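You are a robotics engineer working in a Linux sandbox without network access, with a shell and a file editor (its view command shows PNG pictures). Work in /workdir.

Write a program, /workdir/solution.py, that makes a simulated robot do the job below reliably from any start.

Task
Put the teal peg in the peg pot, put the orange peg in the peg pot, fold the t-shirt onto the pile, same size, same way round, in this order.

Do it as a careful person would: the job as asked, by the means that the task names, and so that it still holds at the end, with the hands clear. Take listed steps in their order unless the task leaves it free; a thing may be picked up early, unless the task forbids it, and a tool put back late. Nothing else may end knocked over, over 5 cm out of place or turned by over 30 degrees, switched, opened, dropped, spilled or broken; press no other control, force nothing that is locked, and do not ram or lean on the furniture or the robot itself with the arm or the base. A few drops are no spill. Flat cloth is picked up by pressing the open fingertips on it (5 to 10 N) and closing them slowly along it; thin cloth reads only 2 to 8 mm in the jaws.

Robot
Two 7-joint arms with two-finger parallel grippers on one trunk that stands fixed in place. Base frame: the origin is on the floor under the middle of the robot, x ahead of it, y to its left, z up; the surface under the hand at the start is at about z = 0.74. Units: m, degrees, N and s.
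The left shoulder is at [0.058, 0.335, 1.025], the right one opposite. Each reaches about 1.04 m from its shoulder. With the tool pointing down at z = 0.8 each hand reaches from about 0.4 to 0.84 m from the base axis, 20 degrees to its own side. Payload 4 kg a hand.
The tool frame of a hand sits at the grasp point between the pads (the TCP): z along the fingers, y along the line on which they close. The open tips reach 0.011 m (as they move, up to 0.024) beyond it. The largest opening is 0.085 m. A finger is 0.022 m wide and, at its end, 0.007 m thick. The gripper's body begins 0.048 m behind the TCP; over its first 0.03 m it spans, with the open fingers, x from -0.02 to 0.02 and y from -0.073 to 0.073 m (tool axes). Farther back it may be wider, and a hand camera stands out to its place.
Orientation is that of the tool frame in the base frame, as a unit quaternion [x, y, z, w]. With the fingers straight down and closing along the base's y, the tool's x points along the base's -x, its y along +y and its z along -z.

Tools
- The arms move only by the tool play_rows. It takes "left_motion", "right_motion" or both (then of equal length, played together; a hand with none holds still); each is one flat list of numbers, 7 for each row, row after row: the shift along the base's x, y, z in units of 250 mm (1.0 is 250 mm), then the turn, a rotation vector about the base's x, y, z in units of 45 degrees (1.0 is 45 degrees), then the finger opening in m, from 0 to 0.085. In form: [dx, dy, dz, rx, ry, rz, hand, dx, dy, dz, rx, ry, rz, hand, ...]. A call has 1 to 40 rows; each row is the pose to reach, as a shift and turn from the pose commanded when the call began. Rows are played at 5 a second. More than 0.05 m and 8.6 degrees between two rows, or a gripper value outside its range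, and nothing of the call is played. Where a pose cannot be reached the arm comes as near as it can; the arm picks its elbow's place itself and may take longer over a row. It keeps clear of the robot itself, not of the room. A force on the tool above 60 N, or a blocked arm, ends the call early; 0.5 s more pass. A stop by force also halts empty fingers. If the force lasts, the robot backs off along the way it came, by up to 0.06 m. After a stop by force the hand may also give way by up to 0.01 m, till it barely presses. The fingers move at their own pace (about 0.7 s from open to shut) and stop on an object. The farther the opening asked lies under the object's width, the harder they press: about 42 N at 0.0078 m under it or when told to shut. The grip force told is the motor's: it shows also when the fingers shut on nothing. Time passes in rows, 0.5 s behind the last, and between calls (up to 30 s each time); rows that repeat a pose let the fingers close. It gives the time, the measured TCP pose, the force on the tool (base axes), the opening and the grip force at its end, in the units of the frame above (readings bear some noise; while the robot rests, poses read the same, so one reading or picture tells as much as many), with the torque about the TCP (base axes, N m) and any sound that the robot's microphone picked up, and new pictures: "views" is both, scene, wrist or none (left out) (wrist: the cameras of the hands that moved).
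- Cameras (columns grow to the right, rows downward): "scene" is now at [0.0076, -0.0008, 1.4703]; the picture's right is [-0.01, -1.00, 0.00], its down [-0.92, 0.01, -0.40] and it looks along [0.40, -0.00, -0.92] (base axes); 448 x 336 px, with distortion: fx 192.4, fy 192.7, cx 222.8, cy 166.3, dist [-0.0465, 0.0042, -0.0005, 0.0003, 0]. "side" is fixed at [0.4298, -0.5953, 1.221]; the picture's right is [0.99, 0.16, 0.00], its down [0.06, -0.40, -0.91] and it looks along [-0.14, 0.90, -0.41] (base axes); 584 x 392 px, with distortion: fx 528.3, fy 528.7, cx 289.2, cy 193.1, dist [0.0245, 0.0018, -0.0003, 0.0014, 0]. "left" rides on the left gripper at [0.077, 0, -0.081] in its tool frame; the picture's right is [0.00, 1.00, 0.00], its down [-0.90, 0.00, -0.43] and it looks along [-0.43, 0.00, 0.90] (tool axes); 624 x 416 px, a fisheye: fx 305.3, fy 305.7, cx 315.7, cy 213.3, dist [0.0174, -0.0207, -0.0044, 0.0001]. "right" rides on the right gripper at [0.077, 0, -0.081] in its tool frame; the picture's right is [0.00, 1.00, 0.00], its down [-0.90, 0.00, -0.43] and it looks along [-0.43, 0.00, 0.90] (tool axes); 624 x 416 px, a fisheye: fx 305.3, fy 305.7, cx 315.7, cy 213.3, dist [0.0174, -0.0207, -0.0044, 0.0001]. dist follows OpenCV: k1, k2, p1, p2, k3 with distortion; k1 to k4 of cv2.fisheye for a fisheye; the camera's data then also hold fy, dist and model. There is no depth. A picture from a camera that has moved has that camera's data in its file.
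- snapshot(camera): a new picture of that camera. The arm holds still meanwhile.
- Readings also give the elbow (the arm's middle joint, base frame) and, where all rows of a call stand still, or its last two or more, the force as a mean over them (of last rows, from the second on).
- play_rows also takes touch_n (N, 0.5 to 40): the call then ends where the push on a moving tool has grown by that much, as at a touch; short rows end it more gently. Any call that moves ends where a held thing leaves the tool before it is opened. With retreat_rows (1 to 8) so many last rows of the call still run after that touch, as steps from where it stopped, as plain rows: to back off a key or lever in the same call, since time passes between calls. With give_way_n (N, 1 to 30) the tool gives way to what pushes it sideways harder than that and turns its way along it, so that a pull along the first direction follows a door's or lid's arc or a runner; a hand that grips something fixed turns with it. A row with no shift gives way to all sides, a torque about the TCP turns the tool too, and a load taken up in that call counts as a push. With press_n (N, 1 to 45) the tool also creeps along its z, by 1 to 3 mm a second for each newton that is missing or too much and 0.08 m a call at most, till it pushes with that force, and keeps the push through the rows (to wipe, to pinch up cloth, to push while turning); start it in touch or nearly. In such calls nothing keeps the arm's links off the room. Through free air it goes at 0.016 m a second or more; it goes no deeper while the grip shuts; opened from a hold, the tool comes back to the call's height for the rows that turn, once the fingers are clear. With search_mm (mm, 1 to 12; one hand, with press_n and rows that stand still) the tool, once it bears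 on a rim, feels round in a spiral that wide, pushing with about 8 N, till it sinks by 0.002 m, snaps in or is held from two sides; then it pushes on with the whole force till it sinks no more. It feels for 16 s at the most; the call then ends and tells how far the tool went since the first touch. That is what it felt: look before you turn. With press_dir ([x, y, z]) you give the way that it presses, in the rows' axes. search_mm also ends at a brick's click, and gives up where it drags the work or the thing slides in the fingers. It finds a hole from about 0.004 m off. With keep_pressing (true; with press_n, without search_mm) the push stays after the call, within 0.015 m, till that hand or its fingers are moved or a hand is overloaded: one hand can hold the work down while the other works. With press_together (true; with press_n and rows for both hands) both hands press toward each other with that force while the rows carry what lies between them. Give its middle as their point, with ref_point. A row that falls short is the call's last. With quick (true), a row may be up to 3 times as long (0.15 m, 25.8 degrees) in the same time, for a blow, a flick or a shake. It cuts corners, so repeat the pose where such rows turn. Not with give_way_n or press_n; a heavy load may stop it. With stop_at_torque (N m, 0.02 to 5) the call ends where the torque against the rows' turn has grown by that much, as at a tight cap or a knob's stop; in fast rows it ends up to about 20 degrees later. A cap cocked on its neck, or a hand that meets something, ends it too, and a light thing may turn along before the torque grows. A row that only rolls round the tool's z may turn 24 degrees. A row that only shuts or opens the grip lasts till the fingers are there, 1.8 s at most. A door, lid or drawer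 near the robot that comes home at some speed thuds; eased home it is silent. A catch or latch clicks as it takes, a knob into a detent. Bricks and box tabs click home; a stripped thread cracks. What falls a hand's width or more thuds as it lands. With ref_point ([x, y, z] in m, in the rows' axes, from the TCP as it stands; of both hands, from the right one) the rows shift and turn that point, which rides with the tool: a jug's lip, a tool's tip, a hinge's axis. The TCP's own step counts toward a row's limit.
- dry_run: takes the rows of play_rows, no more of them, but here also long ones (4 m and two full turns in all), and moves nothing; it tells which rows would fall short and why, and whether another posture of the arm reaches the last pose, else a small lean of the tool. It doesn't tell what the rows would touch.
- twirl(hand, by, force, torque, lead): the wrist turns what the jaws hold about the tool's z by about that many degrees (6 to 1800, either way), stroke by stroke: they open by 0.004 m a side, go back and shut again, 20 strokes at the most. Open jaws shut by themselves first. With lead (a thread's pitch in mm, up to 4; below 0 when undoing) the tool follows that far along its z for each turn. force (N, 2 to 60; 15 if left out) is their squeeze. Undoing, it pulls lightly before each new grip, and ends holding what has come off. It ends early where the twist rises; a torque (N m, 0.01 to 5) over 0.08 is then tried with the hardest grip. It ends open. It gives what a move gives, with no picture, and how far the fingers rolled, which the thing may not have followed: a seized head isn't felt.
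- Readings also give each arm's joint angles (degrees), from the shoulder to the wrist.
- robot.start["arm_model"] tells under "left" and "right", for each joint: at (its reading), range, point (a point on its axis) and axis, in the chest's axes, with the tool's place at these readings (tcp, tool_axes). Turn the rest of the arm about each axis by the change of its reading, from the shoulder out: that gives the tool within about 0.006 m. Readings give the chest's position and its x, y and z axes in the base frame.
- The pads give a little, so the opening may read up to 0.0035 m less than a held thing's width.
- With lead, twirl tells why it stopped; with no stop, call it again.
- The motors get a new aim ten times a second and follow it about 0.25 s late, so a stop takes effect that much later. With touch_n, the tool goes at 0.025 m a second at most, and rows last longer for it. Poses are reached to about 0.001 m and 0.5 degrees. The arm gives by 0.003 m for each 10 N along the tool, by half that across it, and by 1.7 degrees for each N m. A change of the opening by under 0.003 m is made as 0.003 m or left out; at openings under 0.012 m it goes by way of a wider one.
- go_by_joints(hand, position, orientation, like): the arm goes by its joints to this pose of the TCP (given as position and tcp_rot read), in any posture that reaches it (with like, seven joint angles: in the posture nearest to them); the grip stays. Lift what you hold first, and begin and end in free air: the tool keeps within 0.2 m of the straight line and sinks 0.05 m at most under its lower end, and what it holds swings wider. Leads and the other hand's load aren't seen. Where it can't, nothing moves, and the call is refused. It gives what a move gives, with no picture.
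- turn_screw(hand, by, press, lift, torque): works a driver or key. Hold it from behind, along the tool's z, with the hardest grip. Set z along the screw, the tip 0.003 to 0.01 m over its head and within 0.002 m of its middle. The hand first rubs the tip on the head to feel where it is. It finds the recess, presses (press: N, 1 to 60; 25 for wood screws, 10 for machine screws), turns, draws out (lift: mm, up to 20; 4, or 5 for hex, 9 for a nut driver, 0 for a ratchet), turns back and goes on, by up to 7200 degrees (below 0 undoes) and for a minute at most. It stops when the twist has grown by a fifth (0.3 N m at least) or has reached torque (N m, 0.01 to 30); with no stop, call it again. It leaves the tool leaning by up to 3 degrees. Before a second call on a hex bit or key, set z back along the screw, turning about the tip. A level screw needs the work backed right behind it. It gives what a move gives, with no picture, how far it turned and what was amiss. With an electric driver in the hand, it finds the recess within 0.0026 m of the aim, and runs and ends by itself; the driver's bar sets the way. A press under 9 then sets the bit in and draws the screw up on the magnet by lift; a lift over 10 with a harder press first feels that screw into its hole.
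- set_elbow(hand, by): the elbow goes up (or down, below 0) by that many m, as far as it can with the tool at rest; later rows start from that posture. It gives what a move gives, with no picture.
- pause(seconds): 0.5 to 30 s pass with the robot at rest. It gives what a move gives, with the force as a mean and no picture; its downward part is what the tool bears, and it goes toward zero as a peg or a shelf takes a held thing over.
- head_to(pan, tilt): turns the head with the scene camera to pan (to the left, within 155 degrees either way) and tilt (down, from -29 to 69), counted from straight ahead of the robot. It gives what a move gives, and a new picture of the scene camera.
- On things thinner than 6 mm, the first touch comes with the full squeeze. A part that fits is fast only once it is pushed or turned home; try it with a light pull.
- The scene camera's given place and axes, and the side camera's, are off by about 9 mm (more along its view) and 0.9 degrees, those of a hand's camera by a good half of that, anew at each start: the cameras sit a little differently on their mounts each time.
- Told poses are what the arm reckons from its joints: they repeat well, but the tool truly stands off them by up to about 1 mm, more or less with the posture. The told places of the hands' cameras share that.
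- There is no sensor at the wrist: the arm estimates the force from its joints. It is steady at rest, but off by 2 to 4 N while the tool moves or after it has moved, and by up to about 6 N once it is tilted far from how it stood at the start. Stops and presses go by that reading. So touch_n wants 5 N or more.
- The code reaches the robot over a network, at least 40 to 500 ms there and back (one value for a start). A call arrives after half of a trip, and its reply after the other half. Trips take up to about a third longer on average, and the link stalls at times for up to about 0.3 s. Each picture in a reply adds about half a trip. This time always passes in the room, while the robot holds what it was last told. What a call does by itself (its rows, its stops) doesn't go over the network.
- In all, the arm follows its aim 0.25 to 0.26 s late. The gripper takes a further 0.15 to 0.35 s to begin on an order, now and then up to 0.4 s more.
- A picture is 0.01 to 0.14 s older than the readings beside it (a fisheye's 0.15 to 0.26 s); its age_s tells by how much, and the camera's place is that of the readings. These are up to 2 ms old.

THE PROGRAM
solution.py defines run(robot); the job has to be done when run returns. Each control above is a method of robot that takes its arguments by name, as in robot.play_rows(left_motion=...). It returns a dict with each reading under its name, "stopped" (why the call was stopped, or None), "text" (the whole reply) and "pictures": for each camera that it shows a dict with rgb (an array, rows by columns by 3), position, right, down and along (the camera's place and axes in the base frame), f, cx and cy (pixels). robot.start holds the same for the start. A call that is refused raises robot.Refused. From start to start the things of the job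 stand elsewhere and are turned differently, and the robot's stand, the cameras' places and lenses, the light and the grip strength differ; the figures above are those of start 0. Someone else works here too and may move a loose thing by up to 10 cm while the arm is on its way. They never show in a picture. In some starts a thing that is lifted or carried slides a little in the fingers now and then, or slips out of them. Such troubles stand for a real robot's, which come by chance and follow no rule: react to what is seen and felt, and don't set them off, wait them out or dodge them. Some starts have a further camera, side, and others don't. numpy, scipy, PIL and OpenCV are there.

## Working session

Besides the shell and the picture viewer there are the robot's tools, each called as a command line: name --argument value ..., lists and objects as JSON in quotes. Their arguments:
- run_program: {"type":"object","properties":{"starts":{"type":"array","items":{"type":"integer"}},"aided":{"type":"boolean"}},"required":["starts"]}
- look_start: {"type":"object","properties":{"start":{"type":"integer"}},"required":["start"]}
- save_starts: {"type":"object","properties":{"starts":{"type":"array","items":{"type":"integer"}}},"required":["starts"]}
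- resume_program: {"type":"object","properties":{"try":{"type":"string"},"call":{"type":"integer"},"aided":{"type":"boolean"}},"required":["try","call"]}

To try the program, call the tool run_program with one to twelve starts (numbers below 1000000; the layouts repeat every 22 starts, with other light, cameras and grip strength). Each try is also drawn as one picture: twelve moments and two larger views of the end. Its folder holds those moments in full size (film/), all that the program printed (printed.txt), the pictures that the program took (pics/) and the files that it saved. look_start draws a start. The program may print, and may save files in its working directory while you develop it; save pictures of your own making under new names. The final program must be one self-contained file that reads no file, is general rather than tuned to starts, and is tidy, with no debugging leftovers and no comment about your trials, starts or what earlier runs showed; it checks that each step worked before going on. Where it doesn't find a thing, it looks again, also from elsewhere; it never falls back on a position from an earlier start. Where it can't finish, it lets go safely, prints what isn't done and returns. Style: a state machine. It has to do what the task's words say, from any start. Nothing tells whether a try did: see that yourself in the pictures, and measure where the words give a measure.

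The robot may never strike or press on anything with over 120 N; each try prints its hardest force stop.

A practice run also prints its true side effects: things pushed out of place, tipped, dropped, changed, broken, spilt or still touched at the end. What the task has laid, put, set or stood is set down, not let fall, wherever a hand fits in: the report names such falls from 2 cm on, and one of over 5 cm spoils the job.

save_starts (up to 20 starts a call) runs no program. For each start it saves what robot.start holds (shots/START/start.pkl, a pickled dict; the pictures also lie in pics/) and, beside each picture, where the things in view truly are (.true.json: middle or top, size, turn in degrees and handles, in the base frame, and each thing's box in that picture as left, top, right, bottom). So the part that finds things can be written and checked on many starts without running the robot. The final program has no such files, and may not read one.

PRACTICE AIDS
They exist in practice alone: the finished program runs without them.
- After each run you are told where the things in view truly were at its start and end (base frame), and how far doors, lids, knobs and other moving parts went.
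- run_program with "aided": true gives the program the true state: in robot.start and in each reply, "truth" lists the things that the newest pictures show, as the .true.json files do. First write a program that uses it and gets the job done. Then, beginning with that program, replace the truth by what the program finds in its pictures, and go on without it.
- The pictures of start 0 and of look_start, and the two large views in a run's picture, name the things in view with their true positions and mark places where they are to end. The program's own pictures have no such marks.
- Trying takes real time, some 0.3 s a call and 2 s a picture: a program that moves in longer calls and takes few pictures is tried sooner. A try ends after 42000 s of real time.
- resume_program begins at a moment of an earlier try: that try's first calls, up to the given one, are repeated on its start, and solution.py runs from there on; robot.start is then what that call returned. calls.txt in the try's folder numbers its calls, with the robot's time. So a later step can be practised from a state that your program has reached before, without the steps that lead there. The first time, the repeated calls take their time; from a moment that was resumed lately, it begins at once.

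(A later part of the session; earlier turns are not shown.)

```bash
cd /workdir && cat src/20_vision.py src/30_things.py
```

```text
# ---------------------------------------------------------------- pictures

TABLE = 0.74

# Colours by log(red / green) and log(blue / green), both counted from the table's wood.
COLOURS = {
    "wood": lambda r, b: (abs(r) < 0.075) & (abs(b) < 0.09),
    "yellow": lambda r, b: (b < -0.24) & (r > -0.2) & (r < 0.06 - 0.2 * b),
    "orange": lambda r, b: (b < -0.14) & (r > 0.08 - 0.25 * b) & (r < 0.32 - 0.6 * b),
    "red": lambda r, b: (r > 0.3) & (b > 0.1),
    "teal": lambda r, b: (r < -0.5) & (b > 0.12) & (b < 0.2 - 0.25 * r),
    "blue": lambda r, b: (r < -0.3) & (b > 0.42) & (r > -0.9),
    "slate": lambda r, b: (abs(r + 0.27) < 0.08) & (abs(b - 0.36) < 0.07),
}


@dataclass(frozen=True, eq=False)
class Frame:
    """Level axes: `ahead` points along the angle and `left` a quarter turn further."""
    origin: np.ndarray
    angle: float

    @property
    def ahead(self):
        return unit(self.angle)

    @property
    def left(self):
        return unit(self.angle + 90)

    def point(self, ahead, left):
        return self.origin + np.multiply.outer(ahead, self.ahead) + np.multiply.outer(left, self.left)

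    def local(self, points):
        return (np.asarray(points) - self.origin) @ np.array([self.ahead, self.left]).T


@dataclass(frozen=True, eq=False)
class Box:
    """A level rectangle, whose length lies along its frame."""
    frame: Frame
    length: float
    width: float

    @property
    def centre(self):
        return self.frame.origin

    def distance(self, points):
        """How far points lie outside it; below zero for those inside."""
        beyond = abs(self.frame.local(points)) - [self.length / 2, self.width / 2]
        return np.linalg.norm(np.maximum(beyond, 0), axis=-1) + np.minimum(beyond.max(axis=-1), 0)


class Outline:
    """The closed border of a patch in the base frame, as evenly spaced points."""
    SPACING = 0.001

    def __init__(self, points, hidden):
        ring = np.vstack([points, points[:1]])
        way = np.concatenate([[0], np.cumsum(np.linalg.norm(np.diff(ring, axis=0), axis=1))])
        steps = np.linspace(0, way[-1], max(8, int(way[-1] / self.SPACING)), endpoint=False)
        self.points = np.stack([np.interp(steps, way, ring[:, k]) for k in (0, 1)], -1)
        self.hidden = np.interp(steps, way[:-1], hidden) > 0.5
        self.polygon = self.points.astype(np.float32)
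        moments = cv2.moments(self.polygon * 1000)
        self.area = moments["m00"] / 1e6
        self.centre = np.array([moments["m10"], moments["m01"]]) / max(moments["m00"], 1e-9) / 1000

    def holds(self, point):
        return cv2.pointPolygonTest(self.polygon, (float(point[0]), float(point[1])), False) > 0

    def box(self, angle):
        """The box around it that lies along angle."""
        frame = Frame(self.centre, angle)
        local = frame.local(self.points)
        low, high = local.min(axis=0), local.max(axis=0)
        return Box(Frame(frame.point(*(low + high) / 2), angle), *(high - low))

    def tightest_box(self):
        angle = cv2.minAreaRect(self.polygon)[2]
        return max(self.box(angle), self.box(angle + 90), key=lambda box: box.length)

    def long_axis(self):
        moments = cv2.moments(cv2.convexHull(self.polygon * 1000))
        return math.degrees(math.atan2(2 * moments["mu11"], moments["mu20"] - moments["mu02"])) / 2


class Photo:
    """A picture and its camera.

    wood is about the tint in which this camera shows the table. offset corrects the
    camera's place, in the picture's axes. From the row that shows the point
    `fingertips` downward, a hand's picture counts as hidden.
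    """

    def __init__(self, picture, wood=np.zeros(2), offset=np.zeros(3), fingertips=None):
        self.data = picture
        self.axes = np.array([picture["right"], picture["down"], picture["along"]], float)
        self.position = np.array(picture["position"]) + offset @ self.axes
        self.rgb = cv2.GaussianBlur(picture["rgb"].astype(np.float32), (0, 0), 0.7)
        logs = np.log(self.rgb + 4)
        self.raw_tint = logs[..., [0, 2]] - logs[..., [1]]
        self.bright = self.rgb[..., 1] > 70
        for spread in (0.08, 0.06, 0.05):
            near = (np.linalg.norm(self.raw_tint - wood, axis=-1) < spread) & self.bright
            if near.sum() > 500:
                wood = np.median(self.raw_tint[near], axis=0)
        self.tint = np.moveaxis(self.raw_tint - wood, -1, 0)
        self.lit = self.rgb.max(axis=-1) > 40
        rows, columns = np.indices(self.lit.shape)
        self.clear = np.ones_like(self.lit)
        if fingertips is not None:
            self.clear = ((np.hypot(columns - picture["cx"], rows - picture["cy"]) < 1.03 * picture["f"])
                          & (rows < self.project(fingertips)[1] - 5))

    def project(self, points):
        """The pixels at which points of the base frame show."""
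        x, y, z = np.moveaxis((np.asarray(points, float) - self.position) @ self.axes.T, -1, 0)
        k = self.data["dist"]
        if self.data["model"] == "fisheye":
            radius = np.hypot(x, y) + 1e-12
            angle = np.minimum(np.arctan2(radius, z), 1.5)
            scale = angle * np.polyval([*k[::-1], 1], angle ** 2) / radius
            u, v = x * scale, y * scale
        else:
            x, y = x / np.maximum(z, 1e-3), y / np.maximum(z, 1e-3)
            square = np.minimum(x * x + y * y, 4.0)
            scale = np.polyval([k[4], k[1], k[0], 1], square)
            u = x * scale + 2 * k[2] * x * y + k[3] * (square + 2 * x * x)
            v = y * scale + 2 * k[3] * x * y + k[2] * (square + 2 * y * y)
        return np.stack([self.data["f"] * u + self.data["cx"], self.data["fy"] * v + self.data["cy"]], -1)

    def ground(self, pixels, height):
        """Where the lines of sight through pixels meet the level plane at that height."""
        data = self.data
        lens = np.array([[data["f"], 0, data["cx"]], [0, data["fy"], data["cy"]], [0, 0, 1]], float)
        undistort = cv2.fisheye.undistortPoints if data["model"] == "fisheye" else cv2.undistortPoints
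        flat = undistort(np.asarray(pixels, float).reshape(-1, 1, 2), lens, np.array(data["dist"], float))[:, 0]
        rays = np.column_stack([np.clip(flat, -10, 10), np.ones(len(flat))]) @ self.axes
        return self.position[:2] + rays[:, :2] * ((height - self.position[2]) / np.minimum(rays[:, 2:], -0.2))

    def mask(self, *colours):
        return self.lit & np.any([COLOURS[colour](*self.tint) for colour in colours], axis=0)

    def outlines(self, colour, height, join=3, trim=1):
        """The patches of a colour, laid on the level plane at that height; the largest first."""
        mask = cv2.morphologyEx((self.mask(colour) & self.clear).astype(np.uint8), cv2.MORPH_CLOSE, disc(join))
        mask = cv2.morphologyEx(mask, cv2.MORPH_OPEN, disc(trim))
        return trace(mask, self.clear, lambda pixels: self.ground(pixels, height))

    def sample(self, layer, points):
        pixels = self.project(points).astype(np.float32)
        return cv2.remap(layer.astype(np.float32), pixels[..., 0], pixels[..., 1], cv2.INTER_LINEAR)

    def shows(self, mask, points):
        return self.sample(mask, points) > 0.5

    def commonest_tint(self, points):
        tints = self.sample(self.raw_tint, points)[self.shows(self.bright, points)]
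        alike = np.linalg.norm(tints[:, None] - tints[::5], axis=-1) < 0.04
        return np.median(tints[alike[:, alike.sum(axis=0).argmax()]], axis=0)


def level_grid(centre, half, count, height):
    """A square of points about centre; the rows run along x."""
    steps = np.linspace(-half, half, count)
    x, y = np.meshgrid(centre[0] + steps, centre[1] + steps)
    return np.dstack([x, y, np.full_like(x, height)])


def trace(mask, clear, to_ground):
    """The outlines of a mask's patches; where they border on what isn't clear, they are hidden."""
    blind = cv2.dilate((~clear).astype(np.uint8), disc(5), borderType=cv2.BORDER_CONSTANT, borderValue=1)
    fine = cv2.resize(mask.astype(np.uint8) * 255, None, fx=3, fy=3, interpolation=cv2.INTER_LINEAR) > 100
    found = []
    for border in cv2.findContours(fine.astype(np.uint8), cv2.RETR_EXTERNAL, cv2.CHAIN_APPROX_NONE)[0]:
        if len(border) >= 16:
            columns, rows = border[:, 0].T
            cells = ndimage.gaussian_filter1d((border[:, 0] - 1) / 3, 2, axis=0, mode="wrap")
            found.append(Outline(to_ground(cells), blind[rows // 3, columns // 3]))
    return sorted(found, key=lambda outline: -outline.area)


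def disc(size):
    return cv2.getStructuringElement(cv2.MORPH_ELLIPSE, (size, size))


def mount_offset(picture, pose, opening):
    """How far a hand's camera sits from its told place, judged by the fingertips that it shows.

    Also gives how clearly the faintest edge of the fingertips stands out from what lies behind.
    """
    photo = Photo(picture)
    tip, front = tip_reach(opening), FINGER_WIDTH / 2
    edges = []
    for side in (1, -1):
        inner, outer = side * opening / 2, side * (opening / 2 + FINGER_THICKNESS)
        corners = np.array([[front, outer, tip - 0.008], [front, outer, tip], [front, inner, tip],
                            [-front, inner, tip], [-front, inner, tip - 0.015]])[::side]
        edges += [np.linspace(a, b, 8)[1:-1] for a, b in zip(corners, corners[1:])]
    points = pose.pos + pose.rot.apply(np.concatenate(edges)).reshape(len(edges), -1, 3)
    along = np.diff(photo.project(points[:, [0, -1]]), axis=1)
    outward = along[..., ::-1] * [-1, 1] / np.linalg.norm(along, axis=-1, keepdims=True)
    light = np.log(photo.rgb[..., 0] + 30)

    def contrast(offsets, gap):
        pixels = photo.project(points - (offsets @ photo.axes)[..., None, None, :])
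        outside, inside = (ndimage.map_coordinates(light, np.moveaxis((pixels + s * outward)[..., ::-1], -1, 0),
                                                   order=1, mode="nearest") for s in (gap, -gap))
        return np.clip(outside - inside, -0.4, 0.6).mean(axis=-1)

    best = np.zeros(3)
    for span, count, gap in ((0.016, 33, 3.0), (0.002, 11, 2.0), (0.0006, 7, 1.2)):
        steps = np.linspace(-span, span, count)
        offsets = best + np.stack(np.meshgrid(steps, steps, steps), -1).reshape(-1, 3)
        best = offsets[contrast(offsets, gap).mean(axis=-1).argmax()]
    return best, contrast(best, 3.0).min()


# ---------------------------------------------------------------- the things on the table

PEGS = ("teal", "orange")
CLOTH = TABLE + 0.004
NEAREST_WORK = 0.31
PEG_LENGTH, PEG_WIDTH, PEG_MIDDLE = 0.076, 0.022, TABLE + 0.013
POT_FLOOR, POT_RIM = TABLE + 0.010, TABLE + 0.046
MAT_TOP = TABLE + 0.006
PILE_SIDE, PILE_TOP = TABLE + 0.042, TABLE + 0.051
PILE_ROUNDING, PILE_BOARD = 0.011, 0.015


def find_table(photo):
    """The table's top; its frame looks from the front edge to the back."""
    patches = photo.outlines("wood", TABLE, join=3, trim=7)
    if not patches or patches[0].area < 0.25:
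        return None
    hull = cv2.convexHull(patches[0].polygon)[:, 0].astype(float)
    ring = cv2.approxPolyDP(hull.astype(np.float32), 0.012, True)[:, 0].astype(float)
    sides = [(a, b) for a, b in zip(ring, np.roll(ring, -1, axis=0))
             if unit(heading(b - a) + 90) @ a > 0]
    if not sides:
        return None
    a, b = max(sides, key=lambda side: np.linalg.norm(side[1] - side[0]))
    return patches[0].box(heading(b - a) + 90)


def patches_in(photo, colour, height, region, but=None, **shaping):
    """The patches of a colour whose middles lie in one box and well clear of another."""
    return [outline for outline in photo.outlines(colour, height, **shaping)
            if region.distance(outline.centre) < 0 and (but is None or but.distance(outline.centre) > 0.03)]


def spot(photo, colour, height, region, least_area, but=None):
    patches = patches_in(photo, colour, height, region, but)
    return patches[0] if patches and patches[0].area > least_area else None


def find_peg(photo, colour, table):
    for outline in patches_in(photo, colour, PEG_MIDDLE, table, join=7, trim=2):
        box = outline.box(outline.long_axis())
        if not outline.hidden.any() and abs(box.length - PEG_LENGTH) < 0.016 and 0.012 < box.width < 0.04:
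            return box
    return None


def find_pot(photo, table, pile):
    outline = spot(photo, "red", POT_RIM, table, 0.006, pile)
    return outline.tightest_box() if outline and not outline.hidden.any() else None


def find_mat(photo, table):
    patches = patches_in(photo, "slate", MAT_TOP, table, join=3, trim=5)
    return patches[0].tightest_box() if patches and patches[0].area > 0.004 else None


def find_pile(photo, table):
    """The pile's top shirt; its frame looks toward the collar, which lies away from the print."""
    outline = spot(photo, "blue", PILE_SIDE, table, 0.02)
    if outline is None or outline.hidden.any():
        return None
    box = outline.tightest_box()
    prints = [patch for patch in photo.outlines("red", PILE_TOP) if box.distance(patch.centre) < -0.02]
    if not prints:
        return None
    turn = 180 if box.frame.local(prints[0].centre)[0] > 0 else 0
    return Box(Frame(box.centre, wrap(box.frame.angle + turn)), box.length + PILE_ROUNDING, box.width + PILE_ROUNDING)


def find_shirt(photos, centre, height):
    """The outline of the yellow cloth about centre, from pictures that may each show a part of it."""
    cell, half = 0.0015, 260
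    points = level_grid(centre, half * cell, 2 * half + 1, height)
    clear = np.array([photo.shows(photo.clear, points) for photo in photos])
    yellow = np.array([photo.shows(photo.mask("yellow"), points) for photo in photos]) & clear
    mask = (yellow.any(axis=0) & (yellow | ~clear).all(axis=0)).astype(np.uint8)
    mask = cv2.morphologyEx(cv2.morphologyEx(mask, cv2.MORPH_CLOSE, disc(5)), cv2.MORPH_OPEN, disc(3))
    found = trace(mask, clear.any(axis=0), lambda cells: centre + (cells - half) * cell)
    return found[0] if found and found[0].area > 0.01 else None


def farthest_corners(outline, across):
    """Where to grip the two corners that lie farthest apart, best along `across`."""
    hull = cv2.convexHull(outline.polygon, returnPoints=False)[:, 0]
    points = outline.points[hull]
    inward = ndimage.uniform_filter1d(outline.points, 81, axis=0, mode="wrap")[hull] - points
    sharpness = np.linalg.norm(inward, axis=1)
    spans = points[:, None] - points
    score = np.linalg.norm(spans, axis=-1) + 0.15 * spans @ across + 0.7 * (sharpness[:, None] + sharpness)
    pair = np.unravel_index(score.argmax(), score.shape)
    return {hand: beside_corner(outline, hull[index], inward[index]) for hand, index in zip(HANDS, pair)}


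def beside_corner(outline, index, inward):
    """A frame on the straighter edge of a corner of the cloth, a little way from it, that looks into the cloth."""
    corner = outline.points[index]
    edges = [outline.points.take(index + way * np.arange(8, 80), axis=0, mode="wrap") for way in (1, -1)]
    edge = min(edges, key=lambda edge: np.linalg.svd(edge - edge.mean(axis=0), compute_uv=False)[1])[:50]
    line = Frame(edge.mean(axis=0), heading(edge[25:].mean(axis=0) - edge[:25].mean(axis=0)))
    return Frame(line.point(line.local(corner)[0] + 0.023, 0), line.angle + 90 * np.sign(line.left @ inward))


class Spread:
    """Cloth that lies spread out, measured in a frame that looks along it from its near end."""

    def __init__(self, outline, frame):
        self.outline = outline
        self.frame = Frame(frame.point(frame.local(outline.points)[:, 0].min(), 0), frame.angle)
        self.local = self.frame.local(outline.points)
        self.length = self.local[:, 0].max()

    def extreme(self, way, ahead=(-1, 1), left=(-1, 1)):
        """The point (ahead, left) that lies farthest along `way` within those bounds."""
        inside = ((self.local >= [ahead[0], left[0]]) & (self.local <= [ahead[1], left[1]])).all(axis=1)
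        return self.local[np.where(inside, self.local @ way, self.local @ way - 10).argmax()]

    def side(self, sign, ahead):
        """How far out the left (+1) or right (-1) edge lies at that distance from the near end."""
        return sign * self.extreme([0, sign], ahead=(ahead - 0.003, ahead + 0.003))[1]

    def end(self, sign, left):
        """Where the far (+1) or near (-1) end lies at that distance from the middle line."""
        return self.extreme([sign, 0], left=(left - 0.003, left + 0.003))[0]

    def centred(self, first, last):
        """Measured anew from the line midway between its sides, taken over that share of its length."""
        spread = self
        for _ in range(2):
            ahead = np.linspace(first, last, 15) * spread.length
            middle = [(spread.side(1, a) - spread.side(-1, a)) / 2 for a in ahead]
            slope = np.clip(stats.siegelslopes(middle, ahead)[0], -0.15, 0.15)
            offset = np.median(middle - slope * ahead)
            frame = Frame(spread.frame.point(0, offset), spread.frame.angle + math.degrees(math.atan(slope)))
            spread = Spread(self.outline, frame)
        return spread

    def neck(self):
        """How far to the left the middle of the near end lies, judged by the shoulders' slopes."""
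        return np.median([(self.side(1, a) - self.side(-1, a)) / 2 for a in np.linspace(0.008, 0.045, 9)])

    def width(self, first, last):
        ahead = np.linspace(first, last, 15) * self.length
        return np.median([self.side(1, a) + self.side(-1, a) for a in ahead])
```

```bash
cd /workdir && cat src/40_scene.py src/50_handling.py
```

```text
# ---------------------------------------------------------------- looking about

CAMERA = np.array([0.077, 0.0, -0.081])
CLEAR_SIGHT = np.array([-math.sin(math.radians(10)), 0.0, math.cos(math.radians(10))])


class Scene:
    """Looks for the things with the head and the hands, and keeps where they were last seen."""

    def __init__(self, robot, arms):
        self.robot, self.arms = robot, arms
        under_hands = (arms.pose["left"].pos + arms.pose["right"].pos)[:2] / 2
        table = level_grid(under_hands + 0.15 * unit(heading(under_hands)), 0.28, 45, TABLE)
        self.wood = {camera: Photo(robot.start["pictures"][camera]).commonest_tint(table) for camera in ("scene", *HANDS)}
        self.offset = both(lambda hand: np.zeros(3))
        self.clarity = both(lambda hand: 0.15)
        self.table = self.pot = self.mat = self.pile = None
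        self.roughly = {}

    def photo(self, hand):
        """The hand's newest picture; its fingertips serve to correct the camera's place."""
        picture, pose = self.arms.reading["pictures"][hand], self.arms.measured(hand)
        opening = min(self.arms.width(hand), OPEN)
        if opening > 0.035 and self.clarity[hand] < 0.3:
            offset, clarity = mount_offset(picture, pose, opening)
            if clarity > self.clarity[hand]:
                self.offset[hand], self.clarity[hand] = offset, clarity
        fingertips = pose.pos + pose.rot.apply([FINGER_WIDTH / 2, 0, tip_reach(opening)])
        return Photo(picture, self.wood[hand], self.offset[hand], fingertips)

    def viewpoint(self, hand, point, distance, yaw=None, grip=OPEN):
        """The pose whose camera has point in the middle of what the fingers leave clear."""
        yaw = self.arms.easy_yaw(hand, point) if yaw is None else yaw
        return self.arms.reaching(hand, point, yaw, grip, carried=CAMERA + distance * CLEAR_SIGHT)

    def look(self, poses):
        """Rises to these poses and gives their pictures."""
        if not self.arms.move(self.arms.rising(poses, 0.92), poses, poses, views="wrist") and not self.arms.reading["pictures"]:
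            self.arms.move({hand: self.arms.pose[hand] for hand in poses}, views="wrist")
        return [self.photo(hand) for hand in poses]

    def head_photo(self, pan, tilt):
        return Photo(self.robot.head_to(pan=pan, tilt=tilt)["pictures"]["scene"], self.wood["scene"])

    def overview(self):
        """With the arms at rest, notes roughly where everything is."""
        self.arms.rest(*HANDS)
        self.table = self.table or find_table(Photo(self.robot.start["pictures"]["scene"], self.wood["scene"]))
        for pan in (heading(self.table.centre) if self.table else 0, 0, 40, -40):
            photo = self.head_photo(pan, 52)
            table = find_table(photo)
            if table:
                break
        else:
            raise Stuck("no table is in sight")
        self.table = table
        pile = spot(photo, "blue", PILE_SIDE, table, 0.01)
        beside = pile and pile.tightest_box()
        found = {"pile": pile, "pot": spot(photo, "red", POT_RIM, table, 0.004, beside),
                 "mat": find_mat(photo, table), "shirt": spot(photo, "yellow", TABLE + 0.02, table, 0.01),
                 "teal": spot(photo, "teal", PEG_MIDDLE, table, 0.0001, beside),
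                 "orange": spot(photo, "orange", PEG_MIDDLE, table, 0.0001, beside)}
        self.roughly.update({name: outline.centre for name, outline in found.items() if outline})

    def search(self, name, height, distance, find, hand=None, grip=OPEN):
        """Looks closely where a thing was last seen; failing that, with the head and by the other things."""
        for attempt in range(3):
            if attempt:
                self.overview()
            names = [name, "pot", "mat", "shirt"] if attempt or name not in self.roughly else [name]
            for place in [self.roughly[other] for other in dict.fromkeys(names) if other in self.roughly]:
                thing = self.close_in(hand or self.arms.nearest(place), name, at(place, height), distance, find, grip)
                if thing:
                    return thing
        raise Stuck(f"the {name} can't be found")

    def close_in(self, hand, name, point, distance, find, grip=OPEN):
        """Finds a thing about point, if need be from higher up, and measures it from straight above."""
        self.arms.make_way_for(hand)
        farther = 0.0
        for _ in range(4):
            photo, = self.look({hand: self.viewpoint(hand, point, distance + farther, grip=grip)})
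            thing = find(photo)
            if thing:
                self.roughly[name] = thing.centre
                if not farther and np.linalg.norm(thing.centre - point[:2]) < 0.3 * distance:
                    break
                point, farther = at(thing.centre, point[2]), 0.0
            elif farther:
                break
            else:
                farther = 0.14
        return thing

    def peg(self, colour, hand):
        return self.search(colour, PEG_MIDDLE, 0.24, lambda photo: find_peg(photo, colour, self.table), hand)

    def note_pot(self, photo):
        pot = find_pot(photo, self.table, self.pile)
        if pot:
            self.pot = pot
        return pot

    def look_at_pot(self):
        self.search("pot", POT_RIM, 0.26, self.note_pot)

    def pegs_in_pot(self):
        """Where the pegs that are in the pot lie, by their colours."""
        self.look_at_pot()
        photo = self.photo(self.arms.nearest(self.pot.centre))
        found = {colour: spot(photo, colour, POT_FLOOR + 0.008, self.pot, 0.0002) for colour in PEGS}
        return {colour: outline.centre for colour, outline in found.items() if outline}

    def look_at_mat(self):
        """The mat under the pot is no obstacle, but a step that spoils a pinch."""
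        place = self.roughly.get("mat", self.pot.centre)
        self.mat = self.close_in(self.arms.nearest(place), "mat", at(place, MAT_TOP), 0.36,
                                 lambda photo: find_mat(photo, self.table)) or self.pot

    def look_at_pile(self):
        self.pile = self.search("pile", PILE_TOP, 0.36, lambda photo: find_pile(photo, self.table))

    def heap(self):
        def find(photo):
            outline = find_shirt([photo], photo.ground([[photo.data["cx"], photo.data["cy"] * 0.6]], TABLE)[0], CLOTH)
            return outline if outline and not outline.hidden.any() else None
        return self.search("shirt", CLOTH, 0.36, find)

    def spread(self, frame, length):
        """The shirt that lies about `length` long in that frame; each hand looks at its own side of it."""
        for farther in (0.0, 0.06, 0.06):
            centre = frame.point(length / 2, 0)
            photos = self.look(both(lambda hand: self.viewpoint(
                hand, at(frame.point(length / 2, SIDE[hand] * 0.135), CLOTH), 0.36 + farther,
                frame.angle + 180 + 90 * SIDE[hand])))
            outline = find_shirt(photos, centre, CLOTH)
            if outline is None:
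                return None
            self.roughly["shirt"] = outline.centre
            if not outline.hidden.any():
                break
            frame = Frame(frame.origin + outline.centre - centre, frame.angle)
        return Spread(outline, frame)

    def level(self, point):
        """The height of what cloth lies on at point."""
        if self.pile.distance(point) < 0:
            return PILE_TOP
        return MAT_TOP if self.mat.distance(point) < 0 else TABLE

    def lane(self, room):
        """The frame, looking away from the robot, that best leaves room for discs (ahead, left, radius)."""
        room = np.array([(ahead, share * left, radius) for ahead, left, radius in room for share in np.linspace(-1, 1, 6)])
        ahead, left = np.meshgrid(np.arange(0.03, 0.3, 0.01) - self.table.length / 2, np.arange(-0.4, 0.4, 0.005))
        origins = self.table.frame.point(ahead.ravel(), left.ravel())
        lanes = []
        for turn in range(-15, 16, 3):
            angle = self.table.frame.angle + turn
            points = origins[:, None] + Frame(np.zeros(2), angle).point(room[:, 0], room[:, 1])
            gap = np.minimum(self.pot.distance(points), self.pile.distance(points) - PILE_BOARD) - room[:, 2]
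            reach = np.max([np.linalg.norm(points - self.arms.shoulder[hand][:2], axis=-1) for hand in HANDS], axis=0)
            cost = (400 * np.maximum(0.03 - gap, 0).max(axis=1) ** 2
                    + 2.0 * np.maximum(0.02 - self.mat.distance(points), 0).max(axis=1)
                    + 10 * np.maximum(self.table.distance(points) + 0.02, 0).max(axis=1)
                    + 10 * np.maximum(NEAREST_WORK - origins[:, 0], 0)
                    + reach.max(axis=1) + 0.006 * abs(turn))
            lanes.append((cost.min(), Frame(origins[cost.argmin()], angle)))
        return min(lanes, key=lambda lane: lane[0])[1]


# ---------------------------------------------------------------- handling

PEG_OPENING, PEG_TIPS = 0.036, TABLE + 0.008
PINCH_OPENING, PINCH_FORCE = 0.03, 8.0
HANDS_APART = 0.13


@dataclass(frozen=True, eq=False)
class Grip:
    """An open pose on cloth, and the way from there into the cloth.

    A scooping hand goes that way while it shuts, so that its inner finger stays in place.
    """
    pose: Pose
    inward: np.ndarray
    scoops: bool = False

    @property
    def taken(self):
        """The point of the cloth that will hang from the shut jaws."""
        return self.pose.tips[:2] + self.inward * self.pose.grip / 2

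    def shut(self, pose):
        across = pose.rot.apply([0, pose.grip / 2, 0])
        if self.scoops and abs(across[2]) > 0.002:
            return Pose.bringing(TIPS, pose.tips + at(self.inward * pose.grip / 2, 0.001 - abs(across[2])), pose.yaw, pose.lean + self.inward * 12, 0.0)
        return pose.but(grip=0.0).moved(at(self.inward * pose.grip / 2, 0) * self.scoops)

    def deeper(self):
        return replace(self, pose=self.pose.but(grip=self.pose.grip + 0.005).moved(at(self.inward * 0.005, 0)))


class Handling:
    """What the hands do to pegs and cloth."""

    def __init__(self, arms, scene):
        self.arms, self.scene = arms, scene

    def holds_peg(self, hand):
        return 0.008 < self.arms.width(hand) < 0.028

    def take_peg(self, hand, peg):
        """Grips a peg across, where the fingers have most room beside the pot, and lifts it."""
        arms = self.arms
        finger = np.meshgrid([-FINGER_WIDTH / 2, 0, FINGER_WIDTH / 2], np.array([-1, 1]) * (PEG_OPENING / 2 + 0.014))

        def merit(shift):
            return min(self.scene.pot.distance(peg.frame.point(finger[0] + shift, finger[1])).min(), 0.008) - 0.1 * abs(shift)

        shift = max(np.linspace(-0.02, 0.02, 21), key=merit)
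        point = at(peg.frame.point(shift, 0), PEG_TIPS)
        outward = arms.easy_yaw(hand, point) + 25 * SIDE[hand]
        grip = arms.standing(hand, point, arms.yaw_closing(hand, point, peg.frame.angle + 90, outward), PEG_OPENING)
        if arms.move(arms.raised(0.1, {hand: grip}), arms.raised(0.03, {hand: grip})):
            if arms.move({hand: grip}, step=0.01, touch_n=12) or arms.pose[hand].pos[2] < grip.pos[2] + 0.003:
                arms.move({hand: grip.but(grip=0.0)})
        if not (arms.pose[hand].grip == 0 and self.holds_peg(hand)):
            self.let_go({hand: PEG_OPENING})
            return None
        middle = grip.rot.inv().apply(at(peg.centre, PEG_MIDDLE) - grip.pos)
        arms.move(arms.raised(0.1, {hand: arms.pose[hand]}))
        return middle if self.holds_peg(hand) else None

    def set_peg(self, hand, middle, taken):
        """Sets the held peg, whose middle is given in the tool frame, down in the freer half of the pot."""
        arms, pot = self.arms, self.scene.pot
        place = max((pot.frame.point(ahead, 0) for ahead in (0.02, -0.02)),
                    key=lambda place: min([np.linalg.norm(place - other) for other in taken], default=0))
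        yaw = arms.yaw_closing(hand, place, pot.frame.angle, arms.easy_yaw(hand, place))
        floor = arms.reaching(hand, at(place, POT_FLOOR + 0.008), yaw, 0.0, arms.pose[hand].lean, middle)
        if not arms.move(arms.raised(0.09, {hand: floor}), arms.raised(0.05, {hand: floor})) or not self.holds_peg(hand):
            return False
        arms.move({hand: floor.moved(UP * -0.008)}, step=0.01, touch_n=8)
        if arms.pose[hand].pos[2] > floor.pos[2] + 0.025:
            arms.move(arms.raised(0.09, {hand: floor}))
            return False
        self.let_go({hand: arms.width(hand) + 0.009})
        return True

    def let_go(self, openings):
        opened = {hand: self.arms.pose[hand].but(grip=opening) for hand, opening in openings.items()}
        self.arms.move(opened)
        self.arms.move(self.arms.raised(0.1, opened))

    def holds_cloth(self, hand, least=0.0003):
        return self.arms.pose[hand].grip == 0 and self.arms.width(hand) > least

    def at_edge(self, hand, edge, like=None, lean=UPRIGHT, bite=None, opening=None):
        """The grip that closes across an edge; `edge` is a frame on it that looks into the cloth."""
        bite, opening = bite or P["bite"], opening or P["opening"]
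        point = edge.point(bite - opening / 2, 0)
        yaw = self.arms.yaw_closing(hand, point, edge.angle, like)
        return Grip(self.arms.standing(hand, at(point, self.scene.level(edge.origin) - 0.001), yaw, opening, lean), edge.ahead)

    def around_edge(self, hand, edge):
        """The grip that takes all layers of a thick edge; it leans so that its outer finger is the lower."""
        opening, tilt = P["scoop_open"], P["scoop_lean"]
        pose = self.at_edge(hand, edge, bite=P["scoop_bite"], opening=opening).pose
        rise = (opening / 2 + FINGER_THICKNESS) * math.sin(math.radians(tilt))
        return Grip(Pose.bringing(TIPS, pose.tips + UP * rise, pose.yaw, pose.lean + edge.ahead * tilt, opening), edge.ahead, True)

    def has_room(self, poses):
        """Whether the hands stay clear of each other, and their fingers of the pot."""
        tips = [pose.tips[:2] for pose in poses.values()]
        if len(tips) > 1 and np.linalg.norm(tips[0] - tips[1]) < HANDS_APART:
            return False
        fingers = [pose.tips + pose.rot.apply([x * FINGER_WIDTH / 2, y * (pose.grip / 2 + 0.02), -z * 0.045])
                   for pose in poses.values() for x in (-1, 1) for y in (-1, 0, 1) for z in (0, 1)]
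        return self.scene.pot.distance(np.array(fingers)[:, :2]).min() > 0.002

    def pinch(self, grips, *approach, least=0.0012):
        """Presses the open fingertips on the cloth and shuts them; a hand that stays empty tries farther in.

        Gives the grips as they were made, or None, with the hands open and lifted.
        """
        arms, grips = self.arms, dict(grips)
        poses = {hand: grip.pose for hand, grip in grips.items()}
        if not (self.has_room(poses) and arms.move(*approach or [arms.raised(0.11, poses)], arms.raised(0.03, poses))):
            return None
        idle = {hand: arms.push(hand) for hand in poses}
        for attempt in range(3):
            arms.move(arms.raised(0.006, poses), poses)
            pressing = {hand: pose.moved(UP * 0.0003 * max(arms.push(hand) - idle[hand] - PINCH_FORCE, -6))
                        for hand, pose in poses.items()}
            shut = {hand: grips[hand].shut(pose) for hand, pose in pressing.items()}
            arms.move(pressing, shut, *[shut] * 2 * grips[next(iter(shut))].scoops, step=0.005)
            log("    TRY", TAG[0], attempt, {hand: (self.arms.width(hand), round(arms.push(hand) - idle[hand])) for hand in poses})
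            empty = [hand for hand in poses if not self.holds_cloth(hand, least)]
            if not empty:
                return grips
            grips.update({hand: grips[hand].deeper() for hand in empty})
            poses = {hand: grips[hand].pose for hand in empty}
            arms.move({hand: arms.pose[hand].moved(UP * 0.008) for hand in empty}, arms.raised(0.015, poses))
        self.let_go({hand: PINCH_OPENING for hand in grips})
        return None

    def carry(self, *stations, step=0.045):
        """Takes pinched cloth through stations; tells whether it is still held at the last."""
        return self.arms.move(*stations, step=step) and all(self.holds_cloth(hand) for hand in stations[-1])

    def swing(self, ends, height):
        """Folds: takes pinched edges over in flat arcs, which leave the cloth slack, to these poses."""
        stations = []
        for phase in np.linspace(0, math.pi, 7)[1:-1]:
            station = {}
            for hand, end in ends.items():
                start = self.arms.pose[hand]
                pose = start.toward(end, (1 - math.cos(phase)) / 2)
                rise = height * np.linalg.norm(end.tips - start.tips) / 2 * math.sin(phase)
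                station[hand] = self.arms.reaching(hand, pose.tips + UP * rise, pose.yaw, 0.0, pose.lean)
            stations.append(station)
        return self.carry(*stations, ends, step=0.04)

    def release(self, sweeps):
        """Opens, and sweeps the edges that stood up in the jaws flat by these shifts."""
        opened, swept = {}, {}
        for hand, sweep in sweeps.items():
            pose = self.arms.pose[hand].but(grip=P["let"])
            opened[hand] = pose = pose.moved(UP * abs(pose.rot.apply([0, pose.grip / 2, 0])[2]))
            swept[hand] = self.arms.reaching(hand, pose.tips + sweep, pose.yaw, pose.grip, pose.lean)
        self.arms.move(opened, swept, self.arms.raised(0.05, swept))
```

```bash
cd /workdir && cat src/60_job.py
```

```text
# ---------------------------------------------------------------- the job

SHIRT_LENGTH, SHIRT_WIDTH, CUFF_SPAN = 0.435, 0.31, 0.445
# The room that the cloth and the hands need about a lane, as discs (ahead, to either side, radius).
ROOM_FACE_UP = [(0.03, 0.15, 0.05), (0.1, 0.16, 0.0), (0.17, 0.21, 0.03), (0.23, 0.21, 0.01), (0.28, 0.2, 0.0)]
ROOM_FACE_DOWN = [(0.0, 0.07, 0.0), (0.05, 0.15, 0.0), (0.12, 0.21, 0.04), (0.2, 0.17, 0.0), (0.27, 0.16, 0.0),
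                  (0.34, 0.16, 0.0), (0.42, 0.16, 0.04)]
P = dict(bite=0.027, opening=0.03, let=0.03, hem_bite=0.034, hem_in=0.009, hem_stretch=0.004, s=0.13, sh_bite=0.024, late=False, lay_drag=0.03,
         line_cuff=-0.001, line_hem=-0.005, side_arc=0.6, stretch=0.005, cuff_roll=60, cross_lean=36, own_lean=20, drop=0.01, drop2=0.022, end_lean=0.3,
         cuff_bite=0.028, cuff_open=0.03, cuff_sweep=0.03, half_allow=0.0, half_arc=0.7, half_lat=0.075, half_bite=0.036, half_open=0.04, half_drop=0.026, half_sweep=0.02,
         scoop_open=0.05, scoop_bite=0.04, scoop_lean=10, sl=0.165, sr=0.165, k=1.0, how="bag", gap=0.025, hem_drop=0.016, hem_arc=0.7, hem_sweep=0.03,
         bag_bite=0.038, bag_open=0.042, two=False, touch=0.012, bow=0.92, drag=0.005, bag_drop=0.014, bag_sweep=0.05, bag_lean=0, bag_scoop=False)


class Job:
    """The state machine. Each state returns the next one, and the last returns None."""

    ATTEMPTS = 4

    def __init__(self, robot):
        self.arms = Arms(robot)
        self.scene = Scene(robot, self.arms)
        self.handling = Handling(self.arms, self.scene)
        self.to_do = ["the teal peg isn't in the pot", "the orange peg isn't in the pot",
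                      "the t-shirt isn't folded on the pile"]
        self.shirt = None

    def run(self):
        state, visits = self.survey, Counter()
        while state:
            visits[state] += 1
            if visits[state] > self.ATTEMPTS:
                raise Stuck(f"the step {state.__name__} keeps failing")
            state = state()

    def survey(self):
        self.scene.overview()
        self.scene.look_at_pile()
        self.scene.look_at_pot()
        return self.put_teal_peg

    def put_teal_peg(self):
        return self.put_orange_peg if self.put_peg("teal", {}) else self.put_teal_peg

    def put_orange_peg(self):
        if not self.put_peg("orange", self.potted):
            return self.put_orange_peg
        self.scene.look_at_mat()
        return self.spread_by_cuffs

    def put_peg(self, colour, potted):
        scene, handling = self.scene, self.handling
        hand = self.arms.nearest(scene.pot.centre)
        peg = scene.peg(colour, hand)
        middle = handling.take_peg(hand, peg)
        if middle is None:
            return False
        for _ in range(self.ATTEMPTS):
            if not handling.holds_peg(hand) or handling.set_peg(hand, middle, potted.values()):
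                break
            scene.search("pot", POT_RIM, 0.26, scene.note_pot, hand, grip=0.0)
        self.potted = scene.pegs_in_pot()
        return colour in self.potted

    def held_out(self, frame, ahead, height, half_span):
        """Both hands side by side over a lane, their jaws closing along it."""
        def pose(hand):
            yaw = self.arms.pose[hand].yaw
            return self.arms.reaching(hand, at(frame.point(ahead, SIDE[hand] * half_span), TABLE + height),
                                      yaw + wrap(frame.angle + 90 - yaw, 180), 0.0)
        return both(pose)

    def spread_by_cuffs(self):
        """Lifts the heap by the cuffs, which stick out of it, and lays it with its hem toward the robot."""
        arms, scene, handling = self.arms, self.scene, self.handling
        grips = {}
        for hand, edge in farthest_corners(scene.heap(), scene.table.frame.left).items():
            point = edge.point(0.012, 0)
            yaw = arms.yaw_closing(hand, point, edge.angle + 90, scene.table.frame.angle + 200 + 90 * SIDE[hand])
            grips[hand] = Grip(arms.standing(hand, at(point, scene.level(point) + 0.0005), yaw, 0.04), edge.ahead)
        if not handling.pinch(grips, arms.raised(0.2, both(lambda hand: grips[hand].pose))):
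            return self.spread_by_cuffs
        lane, half = scene.lane(ROOM_FACE_UP), CUFF_SPAN / 2 - 0.011
        if not (handling.carry(self.held_out(lane, 0.05, 0.336, 0.17), self.held_out(lane, -0.02, 0.346, half))
                and handling.carry(self.held_out(lane, 0.27, 0.11, half), self.held_out(lane, 0.26, 0.012, half - 0.02), step=0.04)):
            return self.put_down
        handling.let_go(both(lambda hand: PINCH_OPENING))
        self.shirt = scene.spread(lane, 0.27)
        return self.turn_over

    def put_down(self):
        raise Stuck("lost the cloth")

    def turn_over(self):
        """Hangs the shirt from the corners of its hem and draws it out, face down and collar toward the robot."""
        arms, scene, handling, shirt = self.arms, self.scene, self.handling, self.shirt
        lane = scene.lane(ROOM_FACE_DOWN)
        corners = both(lambda hand: shirt.frame.point(*shirt.extreme([-1.5, SIDE[hand]], ahead=(0, 0.08))))
        shirt = Spread(shirt.outline, Frame((corners["left"] + corners["right"]) / 2, heading(corners["left"] - corners["right"]) - 90))

        def grip(hand):
            side = SIDE[hand]
            end = shirt.end(-1, shirt.frame.local(corners[hand])[1] - side * 0.015)
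            edge = Frame(shirt.frame.point(end, side * (shirt.side(side, end + 0.025) - P["hem_in"])), shirt.frame.angle)
            return handling.at_edge(hand, edge, shirt.frame.angle + 90, bite=P["hem_bite"])

        grips = handling.pinch(both(grip))
        if not grips:
            self.shirt = scene.spread(self.shirt.frame, self.shirt.length)
            return self.turn_over
        half = np.linalg.norm(grips["left"].taken - grips["right"].taken) / 2 + P["hem_stretch"]
        end = SHIRT_LENGTH - P["hem_bite"] + 0.012
        lift = both(lambda hand: arms.reaching(hand, arms.pose[hand].tips + at(shirt.frame.ahead * 0.04, 0.2), arms.pose[hand].yaw, 0.0))
        if not (handling.carry(lift, self.held_out(lane, 0.04, 0.42, half), self.held_out(lane, -P["lay_drag"], end + 0.025, half))
                and handling.carry(self.held_out(lane, end - 0.22, 0.23, half), self.held_out(lane, end - 0.03, 0.03, half),
                                   self.held_out(lane, end, 0.008, half))):
            return self.put_down
        handling.release(both(lambda hand: at(lane.ahead * 0.03, 0)))
        self.shirt = scene.spread(lane, SHIRT_LENGTH).centred(0.52, 0.92)
        if not (self.shirt.length > 0.33 and self.shirt.width(0.52, 0.92) > 0.2):
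            raise Stuck("not flat")
        return self.smooth_out

    def smooth_out(self):
        """Hangs the shirt from its shoulders and draws it out once more, still face down."""
        arms, scene, handling, shirt = self.arms, self.scene, self.handling, self.shirt
        lane, half = scene.lane(ROOM_FACE_DOWN), P["s"]
        middle = shirt.neck()

        def grip(hand):
            left = middle + SIDE[hand] * half
            edge = Frame(shirt.frame.point(shirt.end(-1, left), left), shirt.frame.angle - SIDE[hand] * 8)
            return handling.at_edge(hand, edge, shirt.frame.angle + 90, bite=P["sh_bite"])

        grips = handling.pinch(both(grip))
        if not grips:
            self.shirt = scene.spread(shirt.frame, shirt.length).centred(0.52, 0.92)
            return self.smooth_out
        half = np.linalg.norm(both(lambda hand: arms.pose[hand].tips)["left"] - arms.pose["right"].tips) / 2 + 0.001
        held = 0.04 + P["sh_bite"]
        hang = SHIRT_LENGTH - held + 0.03
        if not (handling.carry(self.held_out(lane, 0.15, 0.22, half), self.held_out(lane, 0.36, hang, half), self.held_out(lane, 0.5, hang + 0.01, half))
                and handling.carry(self.held_out(lane, held + 0.21, 0.22, half), self.held_out(lane, *((held - 0.008, 0.05) if P["late"] else (held + 0.02, 0.03)), half),
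                                   self.held_out(lane, held - 0.005, 0.008, half))):
            return self.put_down
        handling.release(both(lambda hand: at(lane.ahead * -0.015, 0.008)))
        self.shirt = scene.spread(lane, SHIRT_LENGTH).centred(0.52, 0.92)
        return self.fold_first_side

    def fold_first_side(self):
        if not self.fold_side("left", P["drop"]):
            return self.fold_first_side
        return self.fold_second_side

    def fold_second_side(self):
        if not self.fold_side("right", P["drop2"]):
            return self.fold_second_side
        self.shirt = self.shirt.centred(0.15, 0.9)
        return self.fold_across if P["how"] == "bag" else self.fold_across_collar

    def fold_side(self, own, cuff_height):
        """Folds one side in to the width of those on the pile, by the hem's corner and the cuff."""
        arms, handling, shirt = self.arms, self.handling, self.shirt
        side, across, frame = SIDE[own], OTHER[own], shirt.frame
        corner = shirt.extreme([1, side])[0] - 0.025
        cuff = shirt.extreme([-0.2, side], ahead=(0.08, 0.14))[0] - 0.015
        edges = {hand: Frame(frame.point(ahead, side * shirt.side(side, ahead)), frame.angle - side * turn)
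                 for hand, ahead, turn in ((own, corner, 90), (across, cuff, 50))}
        reach_over = unit(arms.bearing(across, edges[across].origin)) * P["cross_lean"]
        leaning = handling.at_edge(across, edges[across], lean=reach_over).pose
        arms.make_way_for(across)
        grips = handling.pinch({across: handling.at_edge(across, edges[across], leaning.yaw, bite=P["cuff_bite"], opening=P["cuff_open"])})
        held = False
        if grips:
            arms.move({across: arms.reaching(across, arms.pose[across].tips + UP * 0.012, leaning.yaw, 0.0, leaning.lean)})
            grip = handling.at_edge(own, edges[own], lean=frame.ahead * P["own_lean"])
            grips.update(handling.pinch({own: grip}, arms.raised(0.2, {own: grip.pose})) or {})
            if own in grips:
                ends = {}
                for hand, line, stretch, height, yaw, lean in (
                        (own, P["line_hem"], P["stretch"], P["drop"], grip.pose.yaw, grip.pose.lean),
                        (across, P["line_cuff"], -P["stretch"], cuff_height, leaning.yaw - side * P["cuff_roll"], leaning.lean * P["end_lean"])):
                    ahead, left = frame.local(grips[hand].taken)
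                    point = at(frame.point(ahead + stretch, side * (self.scene.pile.width + 2 * line) - left), TABLE + height)
                    ends[hand] = arms.reaching(hand, point, yaw, 0.0, lean)
                held = handling.swing(ends, P["side_arc"])
                handling.release({own: at(-side * frame.left * 0.03, 0), across: at(-side * frame.left * P["cuff_sweep"], 0)})
            else:
                handling.let_go({across: PINCH_OPENING})
        arms.move({**arms.rising([own], 0.92),
                   across: arms.reaching(across, at(frame.point(cuff, -side * 0.1), TABLE + 0.1), leaning.yaw, PINCH_OPENING, leaning.lean / 2)})
        self.shirt = self.scene.spread(frame, shirt.length)
        return held

    def fold_across(self):
        """Folds the hem's half over the collar's half."""
        arms, handling, shirt = self.arms, self.handling, self.shirt
        frame = shirt.frame

        def grip(hand):
            side = SIDE[hand]
            corner = frame.point(*shirt.extreme([1, side]) - [0.002, side * 0.006])
            return handling.at_edge(hand, Frame(corner, frame.angle + 180 + 40 * side), frame.angle + 180 - 50 * side,
                                    unit(frame.angle - 50 * side) * 20)

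        def end(hand):
            pose = grips[hand].pose
            point = frame.point(shirt.length + P["gap"] - frame.local(grips[hand].taken)[0], frame.local(pose.tips[:2])[1])
            return arms.reaching(hand, at(point, TABLE + P["hem_drop"]), pose.yaw, 0.0, -SIDE[hand] * frame.left * 14)

        grips = handling.pinch(both(grip))
        held = False
        if grips:
            held = handling.swing(both(end), P["hem_arc"])
            handling.release(both(lambda hand: at(frame.ahead * -P["hem_sweep"], 0)))
        if not held:
            self.shirt = self.scene.spread(frame, shirt.length).centred(0.15, 0.9)
            return self.fold_across
        self.shirt = self.scene.spread(frame, shirt.length / 2).centred(0.15, 0.85)
        return self.stack

    def stack(self):
        """Hangs the folded shirt from its open end, stands its fold on the pile and lays it forward, print up."""
        arms, scene, handling, shirt = self.arms, self.scene, self.handling, self.shirt
        scene.look_at_pile()
        pile, frame = scene.pile, shirt.frame
        holds = both(lambda hand: SIDE[hand] * 0.068) if P["two"] else {arms.nearest(pile.centre): 0.0}

        def grip(hand):
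            edge = Frame(frame.point(shirt.end(-1, holds[hand]), holds[hand]), frame.angle)
            grip = handling.at_edge(hand, edge, frame.angle + 180 + 90 * SIDE[hand], -holds[hand] * frame.left * 200, P["bag_bite"], P["bag_open"])
            return replace(grip, scoops=P["bag_scoop"])

        grips = handling.pinch({hand: grip(hand) for hand in holds})
        if not grips:
            self.shirt = scene.spread(frame, shirt.length)
            return self.stack
        hang = shirt.length - np.mean([frame.local(grip.taken)[0] for grip in grips.values()])

        def tilted(foot, level, angle, radius, lean=0):
            """The hands at that distance from the fold, and at that angle forward of straight above it."""
            ahead, height = radius * math.sin(math.radians(angle)), radius * math.cos(math.radians(angle))
            return {hand: arms.reaching(hand, at(foot.point(ahead, left), level + height), grips[hand].pose.yaw + foot.angle - frame.angle,
                                        0.0, -foot.ahead * lean - left * foot.left * 200) for hand, left in holds.items()}

        fold = Frame(frame.point(shirt.length - 0.01, 0), frame.angle)
        foot = Frame(pile.frame.point(P["touch"] - shirt.length / 2, 0), pile.frame.angle)
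        lift = [tilted(fold, TABLE, angle, hang * share) for angle, share in ((-70, 0.92), (-45, 0.92), (-20, 0.97), (-4, 1.0), (-2, 1.6))]
        if not (handling.carry(*lift[:3], step=0.035) and handling.carry(*lift[3:], step=0.035)
                and handling.carry(tilted(foot, PILE_TOP, 0, hang + 0.045), step=0.035)):
            return self.put_down
        lean = P["bag_lean"]
        if not (handling.carry(tilted(foot, PILE_TOP, 3, hang - 0.012), tilted(foot, PILE_TOP, 25, hang * P["bow"], lean * 0.3),
                               tilted(foot, PILE_TOP, 50, hang * P["bow"], lean * 0.6), step=0.025)
                and handling.carry(tilted(foot, PILE_TOP, 72, hang * (1 + P["bow"]) / 2 - P["touch"], lean),
                                   tilted(foot, PILE_TOP + P["bag_drop"], 90, hang - P["touch"] + P["drag"], lean), step=0.025)):
            return self.put_down
        handling.release({hand: at(foot.ahead * P["bag_sweep"], 0) for hand in holds})
        if P["two"]:
            arms.rest("left")
        return self.inspect

    def fold_across_collar(self):
        """Folds the collar's half over the hem's half, to the length of those on the pile."""
        arms, handling, shirt = self.arms, self.handling, self.shirt
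        frame, length = shirt.frame, self.scene.pile.length

        def grip(hand):
            left = SIDE[hand] * P["half_lat"]
            return handling.at_edge(hand, Frame(frame.point(shirt.end(-1, left), left), frame.angle), frame.angle + 90,
                                    -SIDE[hand] * frame.left * 12, P["half_bite"], P["half_open"])

        def end(hand):
            ahead, left = frame.local(grips[hand].taken)
            point = at(frame.point(2 * length - ahead - P["half_allow"], left), TABLE + P["half_drop"])
            return arms.reaching(hand, point, grips[hand].pose.yaw, 0.0, grips[hand].pose.lean)

        grips = handling.pinch(both(grip))
        held = False
        if grips:
            held = handling.swing(both(end), P["half_arc"])
            handling.release(both(lambda hand: at(frame.ahead * P["half_sweep"], 0)))
        if not held:
            self.shirt = self.scene.spread(frame, shirt.length).centred(0.15, 0.9)
            return self.fold_across_collar
        self.shirt = self.scene.spread(Frame(frame.point(length, 0), frame.angle), length).centred(0.15, 0.8)
        return self.stack_level

    def stack_level(self):
        """Takes the folded shirt by both its sides and carries it, level, onto the pile."""
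        arms, scene, handling, shirt = self.arms, self.scene, self.handling, self.shirt
        scene.look_at_pile()
        pile, frame = scene.pile, shirt.frame
        along = {"left": P["sl"], "right": P["sr"]}
        grips = handling.pinch(both(lambda hand: handling.around_edge(hand, Frame(
            frame.point(along[hand], SIDE[hand] * shirt.side(SIDE[hand], along[hand])), frame.angle - 90 * SIDE[hand]))))
        if not grips:
            self.shirt = scene.spread(frame, shirt.length)
            return self.stack_level
        taken = dict(arms.pose)

        def holding(place, ahead, height, hands=HANDS):
            return {hand: arms.reaching(hand, at(place.point(*frame.local(taken[hand].tips[:2]) + [ahead, 0]), height),
                                        taken[hand].yaw + place.angle - frame.angle, 0.0, -SIDE[hand] * place.left * 35)
                    for hand in hands}

        middle = (along["left"] + along["right"]) / 2
        droop = 0.75 * max(middle, shirt.length - middle) + 0.02
        lead = P["k"] * (0.105 - middle)
        goal = Frame(pile.frame.point(-shirt.length / 2, 0), pile.frame.angle)
        for short in np.arange(0, 0.2, 0.005):
            near = Frame(goal.origin - short * unit(arms.bearing("left", goal.origin)), goal.angle)
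            try:
                down = [holding(near, lead * share, PILE_TOP + height) for share, height in
                        ((1, droop), (0.55, 0.6 * droop), (0.15, 0.27 * droop), (0, 0.010))]
            except Stuck:
                continue
            if np.linalg.norm(down[-1]["left"].lean) < 70:
                break
        log("    SHORT", short, [np.round(station["left"].lean) for station in down])
        over = [holding(Frame(frame.origin + (near.origin - frame.origin) * t, frame.angle + (near.angle - frame.angle) * t), lead * t, PILE_TOP + droop)
                for t in (0, 0.25, 0.5, 0.75)]
        if not (handling.carry(*over, down[0], step=0.035) and handling.carry(*down[1:], step=0.02)):
            return self.put_down
        handling.release(both(lambda hand: at(goal.left * SIDE[hand] * 0.06, 0)))
        arms.rest("left")
        return self.inspect

    def inspect(self):
        arms, scene = self.arms, self.scene
        hand = arms.nearest(scene.pile.centre)
        photos = scene.look({hand: scene.viewpoint(hand, at(scene.pile.centre, PILE_TOP), 0.38)})
        outline = find_shirt(photos, scene.pile.centre, PILE_TOP + 0.006)
        local = scene.pile.frame.local(outline.points)
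        print("on pile", local.min(axis=0), local.max(axis=0), scene.pile.length, scene.pile.width, outline.area)
        arms.rest(*HANDS)
        return None


def run(robot):
    job = Job(robot)
    try:
        job.run()
    except Stuck as reason:
        print("Stuck:", reason)
```

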